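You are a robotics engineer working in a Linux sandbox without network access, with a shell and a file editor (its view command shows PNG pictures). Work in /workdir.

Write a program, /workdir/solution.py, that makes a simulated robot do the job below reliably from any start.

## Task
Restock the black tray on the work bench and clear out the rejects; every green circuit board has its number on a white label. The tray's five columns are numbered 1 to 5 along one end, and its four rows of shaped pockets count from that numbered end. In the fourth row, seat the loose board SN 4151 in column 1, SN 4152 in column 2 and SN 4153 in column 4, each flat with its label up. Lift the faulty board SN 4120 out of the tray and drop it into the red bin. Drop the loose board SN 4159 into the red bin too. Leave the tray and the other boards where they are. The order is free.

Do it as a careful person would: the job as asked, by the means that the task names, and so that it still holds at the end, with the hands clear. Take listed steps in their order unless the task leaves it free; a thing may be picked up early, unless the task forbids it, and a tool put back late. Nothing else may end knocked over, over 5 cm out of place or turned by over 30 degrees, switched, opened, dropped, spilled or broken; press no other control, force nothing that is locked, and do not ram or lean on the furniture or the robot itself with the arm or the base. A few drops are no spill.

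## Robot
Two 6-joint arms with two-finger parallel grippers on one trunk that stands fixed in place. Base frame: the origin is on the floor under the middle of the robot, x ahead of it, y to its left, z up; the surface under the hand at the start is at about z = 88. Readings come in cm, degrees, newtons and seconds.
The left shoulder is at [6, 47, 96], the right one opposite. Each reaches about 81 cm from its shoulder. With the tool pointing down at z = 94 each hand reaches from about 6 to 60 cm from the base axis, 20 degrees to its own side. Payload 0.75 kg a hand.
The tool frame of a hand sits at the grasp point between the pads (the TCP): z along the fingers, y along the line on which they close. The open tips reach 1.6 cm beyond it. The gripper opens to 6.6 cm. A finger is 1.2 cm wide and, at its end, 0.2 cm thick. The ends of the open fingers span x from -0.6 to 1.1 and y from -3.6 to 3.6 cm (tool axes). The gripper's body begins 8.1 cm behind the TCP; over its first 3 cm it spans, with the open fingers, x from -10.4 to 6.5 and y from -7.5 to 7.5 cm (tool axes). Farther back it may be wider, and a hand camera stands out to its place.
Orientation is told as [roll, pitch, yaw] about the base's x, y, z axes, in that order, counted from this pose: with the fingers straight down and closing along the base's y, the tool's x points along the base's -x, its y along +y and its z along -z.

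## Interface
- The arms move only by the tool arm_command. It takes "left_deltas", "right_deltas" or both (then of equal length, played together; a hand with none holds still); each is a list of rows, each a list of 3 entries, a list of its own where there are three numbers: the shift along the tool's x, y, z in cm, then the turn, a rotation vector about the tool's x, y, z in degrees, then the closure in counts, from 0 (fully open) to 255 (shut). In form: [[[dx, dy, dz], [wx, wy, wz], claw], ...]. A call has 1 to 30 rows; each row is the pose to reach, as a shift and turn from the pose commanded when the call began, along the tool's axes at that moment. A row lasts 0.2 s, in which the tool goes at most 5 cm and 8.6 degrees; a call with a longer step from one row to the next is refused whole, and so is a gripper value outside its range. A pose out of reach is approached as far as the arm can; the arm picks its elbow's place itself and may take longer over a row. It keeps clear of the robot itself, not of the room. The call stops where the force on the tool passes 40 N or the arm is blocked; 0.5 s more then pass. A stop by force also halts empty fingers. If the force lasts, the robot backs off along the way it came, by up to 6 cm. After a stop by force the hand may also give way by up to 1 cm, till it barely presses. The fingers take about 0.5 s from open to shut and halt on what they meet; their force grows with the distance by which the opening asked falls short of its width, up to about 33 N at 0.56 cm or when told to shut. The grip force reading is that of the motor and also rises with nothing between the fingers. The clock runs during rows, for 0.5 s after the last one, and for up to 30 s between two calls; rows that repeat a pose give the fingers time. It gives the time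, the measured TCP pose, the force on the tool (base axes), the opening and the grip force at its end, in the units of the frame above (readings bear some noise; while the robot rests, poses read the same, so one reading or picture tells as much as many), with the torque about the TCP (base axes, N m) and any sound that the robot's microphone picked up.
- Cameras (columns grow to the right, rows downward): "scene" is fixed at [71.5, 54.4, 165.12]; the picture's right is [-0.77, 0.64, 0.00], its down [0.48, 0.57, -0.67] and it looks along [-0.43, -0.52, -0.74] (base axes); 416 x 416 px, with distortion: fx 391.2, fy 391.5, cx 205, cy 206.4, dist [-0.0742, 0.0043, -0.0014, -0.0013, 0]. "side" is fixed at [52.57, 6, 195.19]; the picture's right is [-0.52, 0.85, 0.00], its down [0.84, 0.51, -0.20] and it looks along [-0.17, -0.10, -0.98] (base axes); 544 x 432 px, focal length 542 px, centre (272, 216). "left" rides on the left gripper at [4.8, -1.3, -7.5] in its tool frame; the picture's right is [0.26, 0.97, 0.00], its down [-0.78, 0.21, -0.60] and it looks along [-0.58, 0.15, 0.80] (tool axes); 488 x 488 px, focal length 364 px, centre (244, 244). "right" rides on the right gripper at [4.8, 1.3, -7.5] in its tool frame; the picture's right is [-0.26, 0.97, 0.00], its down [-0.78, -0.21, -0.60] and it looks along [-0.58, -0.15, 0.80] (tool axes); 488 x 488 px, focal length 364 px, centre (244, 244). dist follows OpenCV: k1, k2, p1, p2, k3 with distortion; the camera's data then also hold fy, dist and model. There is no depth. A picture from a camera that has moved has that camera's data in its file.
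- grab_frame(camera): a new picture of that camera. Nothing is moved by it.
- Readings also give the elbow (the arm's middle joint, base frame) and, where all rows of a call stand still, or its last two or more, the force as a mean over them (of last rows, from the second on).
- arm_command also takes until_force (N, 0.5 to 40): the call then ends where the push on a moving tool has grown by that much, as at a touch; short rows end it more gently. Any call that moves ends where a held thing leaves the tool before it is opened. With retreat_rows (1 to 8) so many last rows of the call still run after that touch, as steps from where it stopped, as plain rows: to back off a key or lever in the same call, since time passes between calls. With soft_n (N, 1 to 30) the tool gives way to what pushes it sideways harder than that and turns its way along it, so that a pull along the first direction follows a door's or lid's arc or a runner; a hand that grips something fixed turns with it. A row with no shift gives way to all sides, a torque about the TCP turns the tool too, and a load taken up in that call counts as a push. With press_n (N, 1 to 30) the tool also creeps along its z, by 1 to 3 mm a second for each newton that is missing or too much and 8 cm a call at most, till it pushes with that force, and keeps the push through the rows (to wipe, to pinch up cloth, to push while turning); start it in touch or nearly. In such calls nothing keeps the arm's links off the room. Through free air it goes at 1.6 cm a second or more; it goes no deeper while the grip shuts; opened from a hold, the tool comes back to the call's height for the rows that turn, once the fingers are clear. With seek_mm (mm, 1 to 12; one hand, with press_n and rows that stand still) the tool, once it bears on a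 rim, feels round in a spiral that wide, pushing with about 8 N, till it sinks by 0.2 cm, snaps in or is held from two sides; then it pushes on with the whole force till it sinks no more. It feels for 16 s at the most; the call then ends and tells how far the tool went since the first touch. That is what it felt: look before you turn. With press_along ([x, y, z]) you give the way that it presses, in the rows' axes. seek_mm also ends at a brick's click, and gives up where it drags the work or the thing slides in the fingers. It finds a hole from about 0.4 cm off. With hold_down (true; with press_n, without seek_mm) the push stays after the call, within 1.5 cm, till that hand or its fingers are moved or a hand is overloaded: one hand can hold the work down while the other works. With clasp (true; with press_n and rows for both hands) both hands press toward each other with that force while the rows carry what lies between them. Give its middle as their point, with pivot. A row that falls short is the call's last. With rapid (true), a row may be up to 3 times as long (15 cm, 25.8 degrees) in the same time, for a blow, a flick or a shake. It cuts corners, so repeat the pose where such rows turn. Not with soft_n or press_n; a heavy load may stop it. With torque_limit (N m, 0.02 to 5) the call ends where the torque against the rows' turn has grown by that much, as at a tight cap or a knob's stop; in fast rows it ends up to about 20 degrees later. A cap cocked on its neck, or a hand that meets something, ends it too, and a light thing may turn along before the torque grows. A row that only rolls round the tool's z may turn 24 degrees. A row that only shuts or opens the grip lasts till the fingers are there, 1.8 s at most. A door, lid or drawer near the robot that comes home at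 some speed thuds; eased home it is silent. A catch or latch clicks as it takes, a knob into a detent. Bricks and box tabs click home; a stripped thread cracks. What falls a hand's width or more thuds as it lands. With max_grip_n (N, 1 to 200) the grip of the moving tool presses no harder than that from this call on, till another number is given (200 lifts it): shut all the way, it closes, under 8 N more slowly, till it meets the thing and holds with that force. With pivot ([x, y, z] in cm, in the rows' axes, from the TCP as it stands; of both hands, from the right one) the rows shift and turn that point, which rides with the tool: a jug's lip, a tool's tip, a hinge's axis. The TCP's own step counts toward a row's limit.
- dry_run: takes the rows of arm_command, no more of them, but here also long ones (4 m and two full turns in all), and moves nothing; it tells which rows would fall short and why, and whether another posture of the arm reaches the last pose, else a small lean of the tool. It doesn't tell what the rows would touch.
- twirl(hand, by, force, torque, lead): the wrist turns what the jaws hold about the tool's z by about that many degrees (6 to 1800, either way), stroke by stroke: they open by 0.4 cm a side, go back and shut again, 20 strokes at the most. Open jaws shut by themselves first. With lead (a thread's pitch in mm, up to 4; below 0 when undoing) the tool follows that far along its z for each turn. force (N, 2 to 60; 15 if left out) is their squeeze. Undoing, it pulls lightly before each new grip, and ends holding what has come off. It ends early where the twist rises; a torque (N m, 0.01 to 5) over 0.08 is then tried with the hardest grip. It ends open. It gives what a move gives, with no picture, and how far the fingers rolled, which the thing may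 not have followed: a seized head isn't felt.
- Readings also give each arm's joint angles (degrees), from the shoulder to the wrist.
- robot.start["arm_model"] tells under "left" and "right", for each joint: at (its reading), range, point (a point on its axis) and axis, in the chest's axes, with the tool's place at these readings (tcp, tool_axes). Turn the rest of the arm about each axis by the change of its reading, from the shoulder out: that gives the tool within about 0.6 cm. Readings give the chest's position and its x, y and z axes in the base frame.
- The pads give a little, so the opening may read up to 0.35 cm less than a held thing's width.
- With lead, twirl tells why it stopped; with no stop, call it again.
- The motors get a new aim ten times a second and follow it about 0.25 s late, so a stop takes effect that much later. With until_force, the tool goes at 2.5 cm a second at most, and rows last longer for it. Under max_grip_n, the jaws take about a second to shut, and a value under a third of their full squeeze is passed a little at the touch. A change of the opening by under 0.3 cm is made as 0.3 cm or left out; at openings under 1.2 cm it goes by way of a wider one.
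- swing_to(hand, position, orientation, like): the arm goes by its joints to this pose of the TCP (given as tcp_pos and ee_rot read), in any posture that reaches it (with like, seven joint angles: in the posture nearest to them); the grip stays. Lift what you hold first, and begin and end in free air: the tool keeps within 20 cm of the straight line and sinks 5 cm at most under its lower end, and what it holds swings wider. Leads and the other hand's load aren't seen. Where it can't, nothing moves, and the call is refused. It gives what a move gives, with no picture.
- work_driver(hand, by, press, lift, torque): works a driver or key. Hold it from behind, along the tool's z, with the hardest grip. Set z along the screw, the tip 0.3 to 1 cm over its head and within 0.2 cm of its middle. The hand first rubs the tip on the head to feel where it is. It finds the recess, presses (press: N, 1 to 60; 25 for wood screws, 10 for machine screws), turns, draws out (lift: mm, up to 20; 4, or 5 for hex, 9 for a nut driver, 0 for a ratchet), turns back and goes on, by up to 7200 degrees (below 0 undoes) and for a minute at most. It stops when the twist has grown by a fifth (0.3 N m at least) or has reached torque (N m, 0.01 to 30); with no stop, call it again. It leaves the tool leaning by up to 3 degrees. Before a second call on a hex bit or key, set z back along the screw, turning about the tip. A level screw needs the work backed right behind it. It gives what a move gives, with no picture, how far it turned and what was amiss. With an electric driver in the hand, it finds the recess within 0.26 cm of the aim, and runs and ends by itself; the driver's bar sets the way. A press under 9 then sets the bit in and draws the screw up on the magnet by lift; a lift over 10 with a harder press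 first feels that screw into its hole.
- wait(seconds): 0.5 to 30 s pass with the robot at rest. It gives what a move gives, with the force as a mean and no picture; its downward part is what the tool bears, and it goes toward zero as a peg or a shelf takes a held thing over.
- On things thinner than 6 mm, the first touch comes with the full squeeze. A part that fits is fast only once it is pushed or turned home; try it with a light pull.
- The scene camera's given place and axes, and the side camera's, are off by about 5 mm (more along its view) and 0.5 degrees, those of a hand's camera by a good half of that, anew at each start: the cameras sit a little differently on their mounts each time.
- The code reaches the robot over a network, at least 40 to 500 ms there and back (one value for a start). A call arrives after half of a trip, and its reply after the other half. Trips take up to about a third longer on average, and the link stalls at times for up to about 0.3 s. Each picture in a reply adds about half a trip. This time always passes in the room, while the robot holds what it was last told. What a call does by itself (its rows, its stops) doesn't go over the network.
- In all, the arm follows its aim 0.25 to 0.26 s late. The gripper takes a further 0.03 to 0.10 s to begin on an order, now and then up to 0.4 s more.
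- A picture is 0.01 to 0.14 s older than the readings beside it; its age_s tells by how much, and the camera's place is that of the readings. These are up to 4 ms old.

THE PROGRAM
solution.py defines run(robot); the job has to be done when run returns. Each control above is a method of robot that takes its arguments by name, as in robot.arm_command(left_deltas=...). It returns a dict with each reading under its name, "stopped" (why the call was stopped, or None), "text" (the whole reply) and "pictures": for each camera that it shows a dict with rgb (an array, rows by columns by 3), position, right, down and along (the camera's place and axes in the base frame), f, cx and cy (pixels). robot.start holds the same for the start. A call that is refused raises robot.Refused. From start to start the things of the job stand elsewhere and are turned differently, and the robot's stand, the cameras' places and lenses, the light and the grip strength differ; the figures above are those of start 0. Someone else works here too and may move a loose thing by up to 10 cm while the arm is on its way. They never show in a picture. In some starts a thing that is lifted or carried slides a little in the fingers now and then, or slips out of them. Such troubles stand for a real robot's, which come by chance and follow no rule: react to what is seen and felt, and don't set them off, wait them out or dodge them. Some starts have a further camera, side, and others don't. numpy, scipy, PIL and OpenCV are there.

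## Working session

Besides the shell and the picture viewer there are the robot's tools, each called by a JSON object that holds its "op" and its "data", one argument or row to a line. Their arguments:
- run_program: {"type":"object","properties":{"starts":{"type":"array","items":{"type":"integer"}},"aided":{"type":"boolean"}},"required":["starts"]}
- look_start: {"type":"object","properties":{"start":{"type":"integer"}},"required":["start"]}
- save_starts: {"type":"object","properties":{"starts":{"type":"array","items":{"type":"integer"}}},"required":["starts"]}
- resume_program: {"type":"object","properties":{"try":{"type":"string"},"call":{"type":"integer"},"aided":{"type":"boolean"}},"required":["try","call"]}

Start 0 reads:
time_s: 0.0
left_tcp_pos: [30.92, 17.42, 115.31]
left_ee_rot: [0.5, 0.3, -0.1]
left_ft_force: [-0.4, 0.4, 0.3]
left_ft_torque: [0.02, 0.04, -0.02]
left_opening: 6.6
left_finger_force: 0.2
left_joint angles: [49.9, 9.5, 0.0, 59.6, 0.0, 111.5, 49.8]
left_elbow: [13.02, 38.71, 124.61]
right_tcp_pos: [28.08, -7.4, 112.54]
right_ee_rot: [-0.7, 0.4, 0.1]
right_ft_force: [1.7, 2.9, 2.6]
right_ft_torque: [0.0, 0.05, -0.01]
right_opening: 6.6
right_finger_force: 0.1
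right_joint angles: [60.8, 25.0, 0.0, 41.8, 0.0, 114.0, 60.7]
right_elbow: [14.81, -31.19, 120.68]
chest position: [-0.01, 0.01, 95.99]
chest axes: [[1.0, -0.0004, 0.0], [0.0004, 1.0, 0.0], [0.0, 0.0, 1.0]]
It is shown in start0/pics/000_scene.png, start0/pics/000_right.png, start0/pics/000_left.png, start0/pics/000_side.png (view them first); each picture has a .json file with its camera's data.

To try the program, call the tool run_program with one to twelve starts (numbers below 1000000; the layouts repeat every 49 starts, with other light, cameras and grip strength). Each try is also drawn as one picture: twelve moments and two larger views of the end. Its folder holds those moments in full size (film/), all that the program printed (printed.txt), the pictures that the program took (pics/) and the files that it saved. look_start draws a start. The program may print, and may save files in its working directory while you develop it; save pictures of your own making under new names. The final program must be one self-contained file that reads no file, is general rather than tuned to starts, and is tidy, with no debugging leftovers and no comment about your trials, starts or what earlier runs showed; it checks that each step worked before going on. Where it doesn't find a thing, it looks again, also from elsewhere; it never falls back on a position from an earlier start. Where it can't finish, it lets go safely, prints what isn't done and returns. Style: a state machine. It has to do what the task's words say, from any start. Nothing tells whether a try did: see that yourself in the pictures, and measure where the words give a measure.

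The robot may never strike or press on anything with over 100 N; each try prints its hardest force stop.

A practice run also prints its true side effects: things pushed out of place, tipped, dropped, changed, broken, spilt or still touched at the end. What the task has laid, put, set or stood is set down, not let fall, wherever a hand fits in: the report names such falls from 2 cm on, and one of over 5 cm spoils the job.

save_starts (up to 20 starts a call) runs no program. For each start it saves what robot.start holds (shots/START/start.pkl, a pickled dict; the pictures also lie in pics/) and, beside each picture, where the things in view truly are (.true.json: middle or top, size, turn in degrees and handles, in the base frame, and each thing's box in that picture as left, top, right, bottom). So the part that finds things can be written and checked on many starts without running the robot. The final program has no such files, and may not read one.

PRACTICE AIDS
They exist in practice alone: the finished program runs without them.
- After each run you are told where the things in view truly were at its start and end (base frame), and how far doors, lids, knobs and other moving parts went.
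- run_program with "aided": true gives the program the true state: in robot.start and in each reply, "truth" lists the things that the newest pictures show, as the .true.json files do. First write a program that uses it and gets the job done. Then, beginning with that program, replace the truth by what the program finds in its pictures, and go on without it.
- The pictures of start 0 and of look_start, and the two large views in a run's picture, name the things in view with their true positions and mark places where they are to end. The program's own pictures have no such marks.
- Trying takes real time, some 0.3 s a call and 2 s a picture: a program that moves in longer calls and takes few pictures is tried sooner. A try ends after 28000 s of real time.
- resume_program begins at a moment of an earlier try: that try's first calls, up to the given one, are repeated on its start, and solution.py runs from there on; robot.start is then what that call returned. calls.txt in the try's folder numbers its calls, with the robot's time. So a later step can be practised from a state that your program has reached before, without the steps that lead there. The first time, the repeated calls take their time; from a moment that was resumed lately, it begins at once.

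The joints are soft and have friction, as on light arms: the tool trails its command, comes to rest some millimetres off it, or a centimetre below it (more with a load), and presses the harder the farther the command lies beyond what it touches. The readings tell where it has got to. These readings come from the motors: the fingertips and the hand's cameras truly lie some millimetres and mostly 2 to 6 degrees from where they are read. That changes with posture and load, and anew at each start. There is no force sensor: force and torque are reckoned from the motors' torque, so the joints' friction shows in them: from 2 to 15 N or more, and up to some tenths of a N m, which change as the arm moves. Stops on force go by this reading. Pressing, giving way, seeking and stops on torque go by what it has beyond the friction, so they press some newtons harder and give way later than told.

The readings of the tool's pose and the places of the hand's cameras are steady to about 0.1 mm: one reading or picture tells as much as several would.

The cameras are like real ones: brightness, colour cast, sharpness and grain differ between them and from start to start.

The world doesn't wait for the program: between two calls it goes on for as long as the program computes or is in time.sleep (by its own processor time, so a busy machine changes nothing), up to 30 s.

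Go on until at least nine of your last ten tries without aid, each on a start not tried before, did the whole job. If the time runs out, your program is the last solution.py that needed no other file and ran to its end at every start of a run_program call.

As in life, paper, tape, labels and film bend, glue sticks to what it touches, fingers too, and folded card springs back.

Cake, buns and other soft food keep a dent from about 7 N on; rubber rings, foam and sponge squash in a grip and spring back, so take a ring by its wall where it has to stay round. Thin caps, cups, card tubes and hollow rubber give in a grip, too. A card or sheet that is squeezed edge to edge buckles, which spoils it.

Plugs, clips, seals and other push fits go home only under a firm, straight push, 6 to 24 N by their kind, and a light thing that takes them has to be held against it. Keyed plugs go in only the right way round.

```bash
cd /workdir; ls -laR . | head -50; nproc; free -g; python3 -c "import cv2, numpy, scipy; print(cv2.__version__, numpy.__version__, scipy.__version__)"; pip list 2>/dev/null
```

```text
.:
total 16
drwxr-xr-x  4 agent agent 4096 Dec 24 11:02 .
drwxr-xr-x 22 root  root  4096 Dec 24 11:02 ..
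drwxr-xr-x  2 agent agent 4096 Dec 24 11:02 pics
drwxr-xr-x  3 agent agent 4096 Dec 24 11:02 start0

./pics:
total 8
drwxr-xr-x 2 agent agent 4096 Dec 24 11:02 .
drwxr-xr-x 4 agent agent 4096 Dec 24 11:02 ..

./start0:
total 12
drwxr-xr-x 3 agent agent 4096 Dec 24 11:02 .
drwxr-xr-x 4 agent agent 4096 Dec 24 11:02 ..
drwxr-xr-x 2 agent agent 4096 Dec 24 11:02 pics

./start0/pics:
total 1412
drwxr-xr-x 2 agent agent   4096 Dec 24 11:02 .
drwxr-xr-x 3 agent agent   4096 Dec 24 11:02 ..
-rw-r--r-- 1 agent agent    194 Jan  1  1970 000_left.json
-rw-r--r-- 1 agent agent 374111 Jan  1  1970 000_left.png
-rw-r--r-- 1 agent agent    198 Jan  1  1970 000_right.json
-rw-r--r-- 1 agent agent 343318 Jan  1  1970 000_right.png
-rw-r--r-- 1 agent agent    272 Jan  1  1970 000_scene.json
-rw-r--r-- 1 agent agent 332187 Jan  1  1970 000_scene.png
-rw-r--r-- 1 agent agent    194 Jan  1  1970 000_side.json
-rw-r--r-- 1 agent agent 362262 Jan  1  1970 000_side.png
2
               total        used        free      shared  buff/cache   available
Mem:               3           0           3           0           0           3
Swap:              0           0           0
4.12.0 2.3.5 1.16.1
```

View /workdir/start0/pics/000_scene.png

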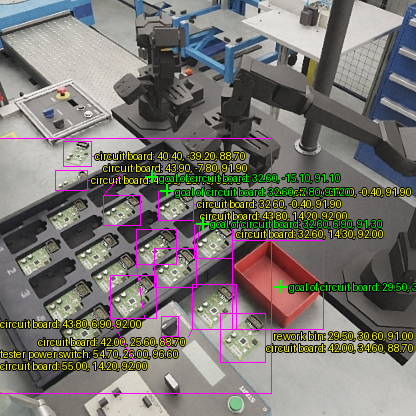

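View /workdir/start0/pics/000_right.png

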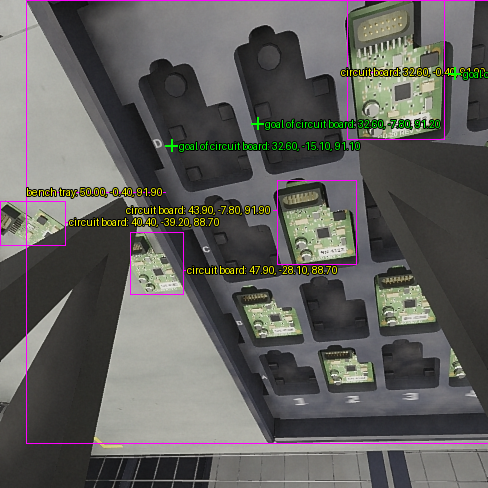

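View /workdir/start0/pics/000_left.png

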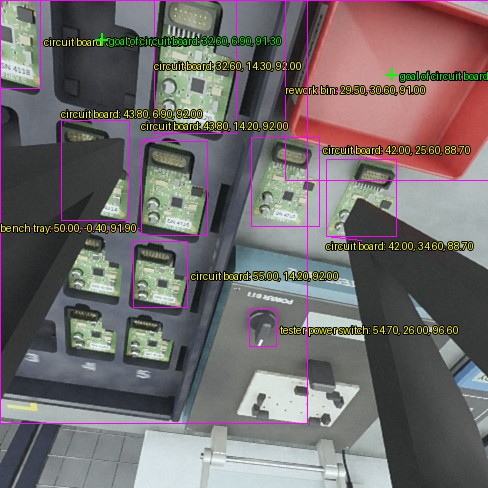

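View /workdir/start0/pics/000_side.png

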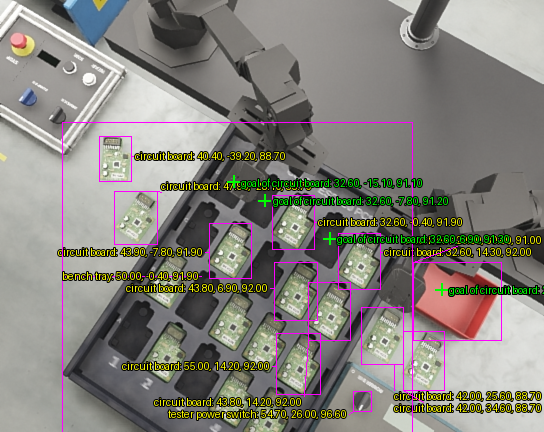

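{"op": "save_starts", "data": {
  "starts": [0,1,2,3,4,5,6,7,8,9,10,11,12,13,14,15,16,17,18,19]
}}

```text
shots/0: start.pkl, pics/000_scene.true.json, pics/000_right.true.json, pics/000_left.true.json, pics/000_side.true.json
shots/1: start.pkl, pics/000_scene.true.json, pics/000_right.true.json, pics/000_left.true.json, pics/000_side.true.json
shots/2: start.pkl, pics/000_scene.true.json, pics/000_right.true.json, pics/000_left.true.json, pics/000_side.true.json
shots/3: start.pkl, pics/000_scene.true.json, pics/000_right.true.json, pics/000_left.true.json, pics/000_side.true.json
shots/4: start.pkl, pics/000_scene.true.json, pics/000_right.true.json, pics/000_left.true.json, pics/000_side.true.json
shots/5: start.pkl, pics/000_scene.true.json, pics/000_right.true.json, pics/000_left.true.json, pics/000_side.true.json
shots/6: start.pkl, pics/000_scene.true.json, pics/000_right.true.json, pics/000_left.true.json, pics/000_side.true.json
shots/7: start.pkl, pics/000_scene.true.json, pics/000_right.true.json, pics/000_left.true.json, pics/000_side.true.json
shots/8: start.pkl, pics/000_scene.true.json, pics/000_right.true.json, pics/000_left.true.json, pics/000_side.true.json
shots/9: start.pkl, pics/000_scene.true.json, pics/000_right.true.json, pics/000_left.true.json, pics/000_side.true.json
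shots/10: start.pkl, pics/000_scene.true.json, pics/000_right.true.json, pics/000_left.true.json, pics/000_side.true.json
shots/11: start.pkl, pics/000_scene.true.json, pics/000_right.true.json, pics/000_left.true.json, pics/000_side.true.json
shots/12: start.pkl, pics/000_scene.true.json, pics/000_right.true.json, pics/000_left.true.json, pics/000_side.true.json
shots/13: start.pkl, pics/000_scene.true.json, pics/000_right.true.json, pics/000_left.true.json, pics/000_side.true.json
shots/14: start.pkl, pics/000_scene.true.json, pics/000_right.true.json, pics/000_left.true.json, pics/000_side.true.json
shots/15: start.pkl, pics/000_scene.true.json, pics/000_right.true.json, pics/000_left.true.json, pics/000_side.true.json
shots/16: start.pkl, pics/000_scene.true.json, pics/000_right.true.json, pics/000_left.true.json, pics/000_side.true.json
shots/17: start.pkl, pics/000_scene.true.json, pics/000_right.true.json, pics/000_left.true.json, pics/000_side.true.json
shots/18: start.pkl, pics/000_scene.true.json, pics/000_right.true.json, pics/000_left.true.json, pics/000_side.true.json
shots/19: start.pkl, pics/000_scene.true.json, pics/000_right.true.json, pics/000_left.true.json, pics/000_side.true.json
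```

```bash
cd /workdir; cat start0/pics/*.json; echo; ls -R shots | head -40; ls pics | head; which python3 gcc g++ tesseract; python3 --version; fc-list | head; python3 -c "import PIL; print(PIL.__version__)"; ls $(python3 -c "import site;print(site.getsitepackages()[0])")
```

```text
{"position": [26.06, 16.2, 122.77], "right": [-0.2537, 0.9673, 0.0094], "down": [0.7795, 0.1987, 0.5941], "along": [0.5728, 0.158, -0.8043], "f": 363.7, "cx": 244.0, "cy": 244.0, "age_s": 0.035}{"position": [23.36, -6.09, 120.03], "right": [0.2551, 0.9669, -0.0129], "down": [0.7797, -0.1978, 0.5941], "along": [0.5719, -0.1617, -0.8043], "f": 363.7, "cx": 244.0, "cy": 244.0, "age_s": 0.032}{"position": [71.5, 54.4, 165.12], "right": [-0.7667, 0.642, 0.0], "down": [0.4752, 0.5675, -0.6724], "along": [-0.4317, -0.5155, -0.7402], "f": 391.2, "cx": 205.0, "cy": 206.4, "fy": 391.5, "dist": [-0.0742, 0.0043, -0.0014, -0.0013, 0], "model": "radial", "age_s": 0.04}{"position": [52.57, 6.0, 195.19], "right": [-0.5195, 0.8545, 0.0], "down": [0.8375, 0.5091, -0.1985], "along": [-0.1696, -0.1031, -0.9801], "f": 541.5, "cx": 272.0, "cy": 216.0, "age_s": 0.034}
shots:
0
1
10
11
12
13
14
15
16
17
18
19
2
3
4
5
6
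7
8
9

shots/0:
pics
start.pkl

shots/0/pics:
000_left.json
000_left.png
000_left.true.json
000_right.json
000_right.png
000_right.true.json
000_scene.json
000_scene.png
000_scene.true.json
000_side.json
000_side.png
000_side.true.json

/bin/python3
Python 3.13.15
12.3.0
OpenGL
PIL
__pycache__
absl
absl_py-2.2.2.dist-info
etils
etils-1.12.0.dist-info
fsspec
fsspec-2024.12.0.dist-info
glfw
glfw-2.10.0.dist-info
importlib_resources
importlib_resources-6.4.4.dist-info
mujoco
mujoco-3.10.0.dist-info
mujoco.libs
numpy
numpy-2.3.5.dist-info
numpy.libs
pillow-12.3.0.dist-info
pillow.libs
pyopengl-3.1.10.dist-info
scipy
scipy-1.16.1.dist-info
scipy.libs
typing_extensions-4.15.0.dist-info
typing_extensions.py
zipp
zipp-3.21.0.dist-infowhich: no gcc in (/usr/local/sbin:/usr/local/bin:/usr/sbin:/usr/bin:/sbin:/bin)
which: no g++ in (/usr/local/sbin:/usr/local/bin:/usr/sbin:/usr/bin:/sbin:/bin)
which: no tesseract in (/usr/local/sbin:/usr/local/bin:/usr/sbin:/usr/bin:/sbin:/bin)
bash: fc-list: command not found
```

```bash
cd /workdir; python3 -c "
import pickle, json
d=pickle.load(open('shots/0/start.pkl','rb'))
for k,v in d.items():
    if k=='pictures':
        for c,p in v.items():
            print(c,{kk:(vv if kk!='rgb' else vv.shape) for kk,vv in p.items()})
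    else: print(k,repr(v))
for c in ['scene','side']:
  print(c)
  t=json.load(open('shots/0/pics/000_%s.true.json'%c))
  if isinstance(t,dict):
    for k,v in t.items():
      if isinstance(v,list):
        for x in v: print(k,x)
      else: print(k,v)
  else:
    for x in t: print(x)
"
```

```text
stopped None
text 'time_s: 0.0\nleft_tcp_pos: [30.92, 17.42, 115.31]\nleft_ee_rot: [0.5, 0.3, -0.1]\nleft_ft_force: [-0.4, 0.4, 0.3]\nleft_ft_torque: [0.02, 0.04, -0.02]\nleft_opening: 6.6\nleft_finger_force: 0.2\nleft_joint angles: [49.9, 9.5, 0.0, 59.6, 0.0, 111.5, 49.8]\nleft_elbow: [13.02, 38.71, 124.61]\nright_tcp_pos: [28.08, -7.4, 112.54]\nright_ee_rot: [-0.7, 0.4, 0.1]\nright_ft_force: [1.7, 2.9, 2.6]\nright_ft_torque: [0.0, 0.05, -0.01]\nright_opening: 6.6\nright_finger_force: 0.1\nright_joint angles: [60.8, 25.0, 0.0, 41.8, 0.0, 114.0, 60.7]\nright_elbow: [14.81, -31.19, 120.68]\nchest position: [-0.01, 0.01, 95.99]\nchest axes: [[1.0, -0.0004, 0.0], [0.0004, 1.0, 0.0], [0.0, 0.0, 1.0]]'
time_s 0.0
left_tcp_pos [30.92, 17.42, 115.31]
left_ee_rot [0.5, 0.3, -0.1]
left_ft_force [-0.4, 0.4, 0.3]
left_ft_torque [0.02, 0.04, -0.02]
left_opening 6.6
left_finger_force 0.2
left_joint angles [49.9, 9.5, 0.0, 59.6, 0.0, 111.5, 49.8]
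left_elbow [13.02, 38.71, 124.61]
right_tcp_pos [28.08, -7.4, 112.54]
right_ee_rot [-0.7, 0.4, 0.1]
right_ft_force [1.7, 2.9, 2.6]
right_ft_torque [0.0, 0.05, -0.01]
right_opening 6.6
right_finger_force 0.1
right_joint angles [60.8, 25.0, 0.0, 41.8, 0.0, 114.0, 60.7]
right_elbow [14.81, -31.19, 120.68]
chest position [-0.01, 0.01, 95.99]
chest axes [[1.0, -0.0004, 0.0], [0.0004, 1.0, 0.0], [0.0, 0.0, 1.0]]
scene {'position': array([ 71.5 ,  54.4 , 165.12]), 'right': array([-0.7667,  0.642 ,  0.    ]), 'down': array([ 0.4752,  0.5675, -0.6724]), 'along': array([-0.4317, -0.5155, -0.7402]), 'f': 391.2, 'cx': 205.0, 'cy': 206.4, 'fy': 391.5, 'dist': array([-0.0742,  0.0043, -0.0014, -0.0013,  0.    ]), 'model': 'radial', 'age_s': 0.04, 'rgb': (416, 416, 3)}
right {'position': array([ 23.36,  -6.09, 120.03]), 'right': array([ 0.2551,  0.9669, -0.0129]), 'down': array([ 0.7797, -0.1978,  0.5941]), 'along': array([ 0.5719, -0.1617, -0.8043]), 'f': 363.7, 'cx': 244.0, 'cy': 244.0, 'age_s': 0.032, 'rgb': (488, 488, 3)}
left {'position': array([ 26.06,  16.2 , 122.77]), 'right': array([-0.2537,  0.9673,  0.0094]), 'down': array([0.7795, 0.1987, 0.5941]), 'along': array([ 0.5728,  0.158 , -0.8043]), 'f': 363.7, 'cx': 244.0, 'cy': 244.0, 'age_s': 0.035, 'rgb': (488, 488, 3)}
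side {'position': array([ 52.57,   6.  , 195.19]), 'right': array([-0.5195,  0.8545,  0.    ]), 'down': array([ 0.8375,  0.5091, -0.1985]), 'along': array([-0.1696, -0.1031, -0.9801]), 'f': 541.5, 'cx': 272.0, 'cy': 216.0, 'age_s': 0.034, 'rgb': (432, 544, 3)}
arm_model {'left': {'at': [49.92, 9.51, 0.0, 59.61, -0.02, 111.47, 49.82], 'range': [[-175.0, 175.0], [-104.0, 70.0], [0.0, 0.0], [2.0, 178.0], [-175.0, 175.0], [-105.0, 126.0], [-175.0, 175.0]], 'point': [[6.0, 47.0, -4.8], [6.0, 47.0, 0.0], [6.0, 47.0, 0.0], [12.97, 38.71, 28.6], [25.01, 24.41, 35.73], [31.02, 17.27, 39.3], [30.96, 17.35, 28.82]], 'axis': [[0.0, 0.0, -1.0], [0.7651, 0.6439, 0.0], [0.0, 0.0, 0.0], [0.7651, 0.6439, 0.0], [-0.6016, 0.7149, -0.3564], [0.765, 0.644, 0.0003], [0.0063, -0.008, 0.9999]], 'slides': [False, False, False, False, False, False, False], 'tcp': [30.9, 17.43, 19.32], 'tool_axes': [[-1.0, 0.0008, 0.0056], [0.0008, 1.0, 0.008], [-0.0056, 0.008, -1.0]]}, 'right': {'at': [60.83, 24.96, 0.0, 41.82, 0.04, 114.02, 60.68], 'range': [[-175.0, 175.0], [-104.0, 70.0], [0.0, 0.0], [2.0, 178.0], [-175.0, 175.0], [-105.0, 126.0], [-175.0, 175.0]], 'point': [[6.0, -47.0, -4.81], [6.0, -47.0, 0.0], [6.0, -47.0, 0.0], [14.8, -31.23, 24.69], [23.76, -15.18, 32.57], [28.24, -7.16, 36.51], [28.16, -7.28, 26.04]], 'axis': [[0.0, 0.0, 1.0], [-0.8732, 0.4874, 0.0], [0.0, 0.0, 0.0], [-0.8732, 0.4874, 0.0], [0.4479, 0.8024, 0.3943], [-0.8733, 0.4872, 0.0006], [-0.0073, -0.0118, -0.9999]], 'slides': [False, False, False, False, False, False, False], 'tcp': [28.1, -7.39, 16.54], 'tool_axes': [[-1.0, -0.0021, 0.0065], [-0.0022, 0.9999, -0.0118], [-0.0065, -0.0118, -0.9999]]}}
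scene
time_s 0.0
things {'name': 'circuit board', 'centre': [47.9, -28.1, 88.7], 'size': [5.8, 9.2, 1.4], 'yaw': 88.0, 'tilt': 0, 'foot_top_z': [88.0, 89.3], 'box': [55, 170, 87, 190]}
things {'name': 'bench tray pocket D1', 'top': [32.6, -15.1, 91.1], 'size': [6.3, 9.8], 'yaw': 90.0}
things {'name': 'circuit board', 'centre': [40.4, -39.2, 88.7], 'size': [5.8, 9.2, 1.4], 'yaw': 119.0, 'tilt': 0, 'foot_top_z': [88.0, 89.3], 'box': [63, 141, 91, 166]}
things {'name': 'bench tray pocket D2', 'top': [32.6, -7.8, 91.2], 'size': [6.3, 9.8], 'yaw': 90.0}
things {'name': 'circuit board', 'centre': [42.0, 25.6, 88.7], 'size': [5.8, 9.2, 1.4], 'yaw': 90.0, 'tilt': 0, 'foot_top_z': [88.0, 89.3], 'box': [192, 284, 236, 329]}
things {'name': 'bench tray pocket D4', 'top': [32.6, 6.9, 91.3], 'size': [6.3, 9.8], 'yaw': 90.0}
things {'name': 'circuit board', 'centre': [32.6, 14.3, 92.0], 'size': [5.8, 9.2, 1.4], 'yaw': 90.0, 'tilt': 0, 'foot_top_z': [91.3, 92.7], 'box': [194, 224, 232, 258]}
things {'name': 'rework bin', 'centre': [29.5, 30.6, 91.0], 'size': [16.0, 11.5, 6.0], 'yaw': -90.0, 'tilt': 0, 'foot_top_z': [88.0, 94.0], 'box': [232, 240, 323, 329]}
things {'name': 'circuit board', 'centre': [42.0, 34.6, 88.7], 'size': [5.8, 9.2, 1.4], 'yaw': 90.0, 'tilt': 0, 'foot_top_z': [88.0, 89.3], 'box': [220, 313, 265, 362]}
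things {'name': 'circuit board', 'centre': [32.6, -0.4, 91.9], 'size': [5.8, 9.2, 1.4], 'yaw': 89.0, 'tilt': 0, 'foot_top_z': [91.2, 92.6], 'box': [158, 191, 193, 220]}
things {'name': 'circuit board', 'centre': [43.9, -7.8, 91.9], 'size': [5.8, 9.2, 1.4], 'yaw': 90.0, 'tilt': 0, 'foot_top_z': [91.2, 92.6], 'box': [103, 195, 140, 225]}
things {'name': 'circuit board', 'centre': [43.8, 14.2, 92.0], 'size': [5.8, 9.2, 1.4], 'yaw': 90.0, 'tilt': 0, 'foot_top_z': [91.3, 92.7], 'box': [154, 248, 196, 287]}
things {'name': 'circuit board', 'centre': [43.8, 6.9, 92.0], 'size': [5.8, 9.2, 1.4], 'yaw': 90.0, 'tilt': 0, 'foot_top_z': [91.3, 92.7], 'box': [136, 229, 176, 264]}
things {'name': 'bench tray', 'centre': [50.0, -0.4, 91.9], 'size': [42.0, 58.0, 7.5], 'yaw': 90.0, 'tilt': 0, 'foot_top_z': [88.0, 95.8], 'box': [-13, 138, 271, 393]}
things {'name': 'tester power switch', 'centre': [54.7, 26.0, 96.6], 'handles': [[54.7, 26.0, 97.3]], 'moves': 'turns', 'axis': [0.0, 0.0, -1.0], 'pivot': [54.7, 26.0, 95.5], 'now': 0.0, 'shut_open': [0.0, 90.0], 'box': [161, 316, 178, 336]}
things {'name': 'circuit board', 'centre': [55.0, 14.2, 92.0], 'size': [5.8, 9.2, 1.4], 'yaw': 90.0, 'tilt': 0, 'foot_top_z': [91.3, 92.7], 'box': [110, 275, 156, 318]}
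side
time_s 0.0
things {'name': 'circuit board', 'centre': [47.9, -28.1, 88.7], 'size': [5.8, 9.2, 1.4], 'yaw': 88.0, 'tilt': 0, 'foot_top_z': [88.0, 89.3], 'box': [114, 191, 157, 244]}
things {'name': 'bench tray pocket D1', 'top': [32.6, -15.1, 91.1], 'size': [6.3, 9.8], 'yaw': 90.0}
things {'name': 'circuit board', 'centre': [40.4, -39.2, 88.7], 'size': [5.8, 9.2, 1.4], 'yaw': 119.0, 'tilt': 0, 'foot_top_z': [88.0, 89.3], 'box': [99, 136, 131, 181]}
things {'name': 'bench tray pocket D2', 'top': [32.6, -7.8, 91.2], 'size': [6.3, 9.8], 'yaw': 90.0}
things {'name': 'circuit board', 'centre': [42.0, 25.6, 88.7], 'size': [5.8, 9.2, 1.4], 'yaw': 90.0, 'tilt': 0, 'foot_top_z': [88.0, 89.3], 'box': [361, 307, 403, 364]}
things {'name': 'bench tray pocket D4', 'top': [32.6, 6.9, 91.3], 'size': [6.3, 9.8], 'yaw': 90.0}
things {'name': 'circuit board', 'centre': [32.6, 14.3, 92.0], 'size': [5.8, 9.2, 1.4], 'yaw': 90.0, 'tilt': 0, 'foot_top_z': [91.3, 92.7], 'box': [338, 233, 380, 289]}
things {'name': 'rework bin', 'centre': [29.5, 30.6, 91.0], 'size': [16.0, 11.5, 6.0], 'yaw': -90.0, 'tilt': 0, 'foot_top_z': [88.0, 94.0], 'box': [413, 262, 501, 340]}
things {'name': 'circuit board', 'centre': [42.0, 34.6, 88.7], 'size': [5.8, 9.2, 1.4], 'yaw': 90.0, 'tilt': 0, 'foot_top_z': [88.0, 89.3], 'box': [403, 331, 444, 390]}
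things {'name': 'circuit board', 'centre': [32.6, -0.4, 91.9], 'size': [5.8, 9.2, 1.4], 'yaw': 89.0, 'tilt': 0, 'foot_top_z': [91.2, 92.6], 'box': [272, 195, 314, 249]}
things {'name': 'circuit board', 'centre': [43.9, -7.8, 91.9], 'size': [5.8, 9.2, 1.4], 'yaw': 90.0, 'tilt': 0, 'foot_top_z': [91.2, 92.6], 'box': [209, 223, 251, 278]}
things {'name': 'circuit board', 'centre': [43.8, 14.2, 92.0], 'size': [5.8, 9.2, 1.4], 'yaw': 90.0, 'tilt': 0, 'foot_top_z': [91.3, 92.7], 'box': [308, 282, 350, 340]}
things {'name': 'circuit board', 'centre': [43.8, 6.9, 92.0], 'size': [5.8, 9.2, 1.4], 'yaw': 90.0, 'tilt': 0, 'foot_top_z': [91.3, 92.7], 'box': [274, 262, 317, 320]}
things {'name': 'bench tray', 'centre': [50.0, -0.4, 91.9], 'size': [42.0, 58.0, 7.5], 'yaw': 90.0, 'tilt': 0, 'foot_top_z': [88.0, 95.8], 'box': [62, 122, 412, 432]}
things {'name': 'tester power switch', 'centre': [54.7, 26.0, 96.6], 'handles': [[54.7, 26.0, 97.3]], 'moves': 'turns', 'axis': [0.0, 0.0, -1.0], 'pivot': [54.7, 26.0, 95.5], 'now': 0.0, 'shut_open': [0.0, 90.0], 'box': [353, 391, 371, 411]}
things {'name': 'circuit board', 'centre': [55.0, 14.2, 92.0], 'size': [5.8, 9.2, 1.4], 'yaw': 90.0, 'tilt': 0, 'foot_top_z': [91.3, 92.7], 'box': [276, 333, 320, 394]}
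```

{"op": "save_starts", "data": {
  "starts": [20,21,22,23,24,25,26,27,28,29,30,31,32,33,34,35,36,37,38,39]
}}

```text
shots/20: start.pkl, pics/000_scene.true.json, pics/000_right.true.json, pics/000_left.true.json, pics/000_side.true.json
shots/21: start.pkl, pics/000_scene.true.json, pics/000_right.true.json, pics/000_left.true.json, pics/000_side.true.json
shots/22: start.pkl, pics/000_scene.true.json, pics/000_right.true.json, pics/000_left.true.json, pics/000_side.true.json
shots/23: start.pkl, pics/000_scene.true.json, pics/000_right.true.json, pics/000_left.true.json, pics/000_side.true.json
shots/24: start.pkl, pics/000_scene.true.json, pics/000_right.true.json, pics/000_left.true.json, pics/000_side.true.json
shots/25: start.pkl, pics/000_scene.true.json, pics/000_right.true.json, pics/000_left.true.json, pics/000_side.true.json
shots/26: start.pkl, pics/000_scene.true.json, pics/000_right.true.json, pics/000_left.true.json, pics/000_side.true.json
shots/27: start.pkl, pics/000_scene.true.json, pics/000_right.true.json, pics/000_left.true.json, pics/000_side.true.json
shots/28: start.pkl, pics/000_scene.true.json, pics/000_right.true.json, pics/000_left.true.json, pics/000_side.true.json
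shots/29: start.pkl, pics/000_scene.true.json, pics/000_right.true.json, pics/000_left.true.json, pics/000_side.true.json
shots/30: start.pkl, pics/000_scene.true.json, pics/000_right.true.json, pics/000_left.true.json, pics/000_side.true.json
shots/31: start.pkl, pics/000_scene.true.json, pics/000_right.true.json, pics/000_left.true.json, pics/000_side.true.json
shots/32: start.pkl, pics/000_scene.true.json, pics/000_right.true.json, pics/000_left.true.json, pics/000_side.true.json
shots/33: start.pkl, pics/000_scene.true.json, pics/000_right.true.json, pics/000_left.true.json, pics/000_side.true.json
shots/34: start.pkl, pics/000_scene.true.json, pics/000_right.true.json, pics/000_left.true.json, pics/000_side.true.json
shots/35: start.pkl, pics/000_scene.true.json, pics/000_right.true.json, pics/000_left.true.json, pics/000_side.true.json
shots/36: start.pkl, pics/000_scene.true.json, pics/000_right.true.json, pics/000_left.true.json, pics/000_side.true.json
shots/37: start.pkl, pics/000_scene.true.json, pics/000_right.true.json, pics/000_left.true.json, pics/000_side.true.json
shots/38: start.pkl, pics/000_scene.true.json, pics/000_right.true.json, pics/000_left.true.json, pics/000_side.true.json
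shots/39: start.pkl, pics/000_scene.true.json, pics/000_right.true.json, pics/000_left.true.json, pics/000_side.true.json
```

```bash
cd /workdir; mkdir -p v; cat > mont.py <<'E'
import sys,cv2,numpy as np
def mont(ims,cols,size=None,labels=None):
    if size: ims=[cv2.resize(i,size,interpolation=cv2.INTER_AREA if i.shape[1]>size[0] else cv2.INTER_CUBIC) for i in ims]
    h=max(i.shape[0] for i in ims); w=max(i.shape[1] for i in ims)
    rows=(len(ims)+cols-1)//cols
    o=np.zeros((rows*h,cols*w,3),np.uint8)
    for k,i in enumerate(ims):
        if i.ndim==2: i=cv2.cvtColor(i,cv2.COLOR_GRAY2BGR)
        y,x=k//cols*h,k%cols*w
        o[y:y+i.shape[0],x:x+i.shape[1]]=i
        if labels: cv2.putText(o,str(labels[k]),(x+3,y+14),0,0.5,(0,0,0),3);cv2.putText(o,str(labels[k]),(x+3,y+14),0,0.5,(0,255,255),1)
    return o
E
python3 -c "
from mont import *
import os
ims=[cv2.imread('shots/%d/pics/000_scene.png'%i) for i in range(12)]
print([i.shape for i in ims])
cv2.imwrite('v/a.png',mont(ims,4,labels=list(range(12))))
ims=[cv2.resize(cv2.imread('shots/0/pics/000_%s.png'%c),None,fx=1.7,fy=1.7,interpolation=cv2.INTER_CUBIC) for c in ['right','left','scene','side']]
cv2.imwrite('v/b.png',mont(ims,2))
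print([os.path.exists('shots/%d/pics/000_side.png'%i) for i in range(40)])
"
```

```text
[(416, 416, 3), (416, 416, 3), (416, 416, 3), (416, 416, 3), (416, 416, 3), (416, 416, 3), (416, 416, 3), (416, 416, 3), (416, 416, 3), (416, 416, 3), (416, 416, 3), (416, 416, 3)]
[True, True, True, True, True, True, True, True, True, True, True, True, True, True, True, True, True, True, True, True, True, True, True, True, True, True, True, True, True, True, True, True, True, True, True, True, True, True, True, True]
```

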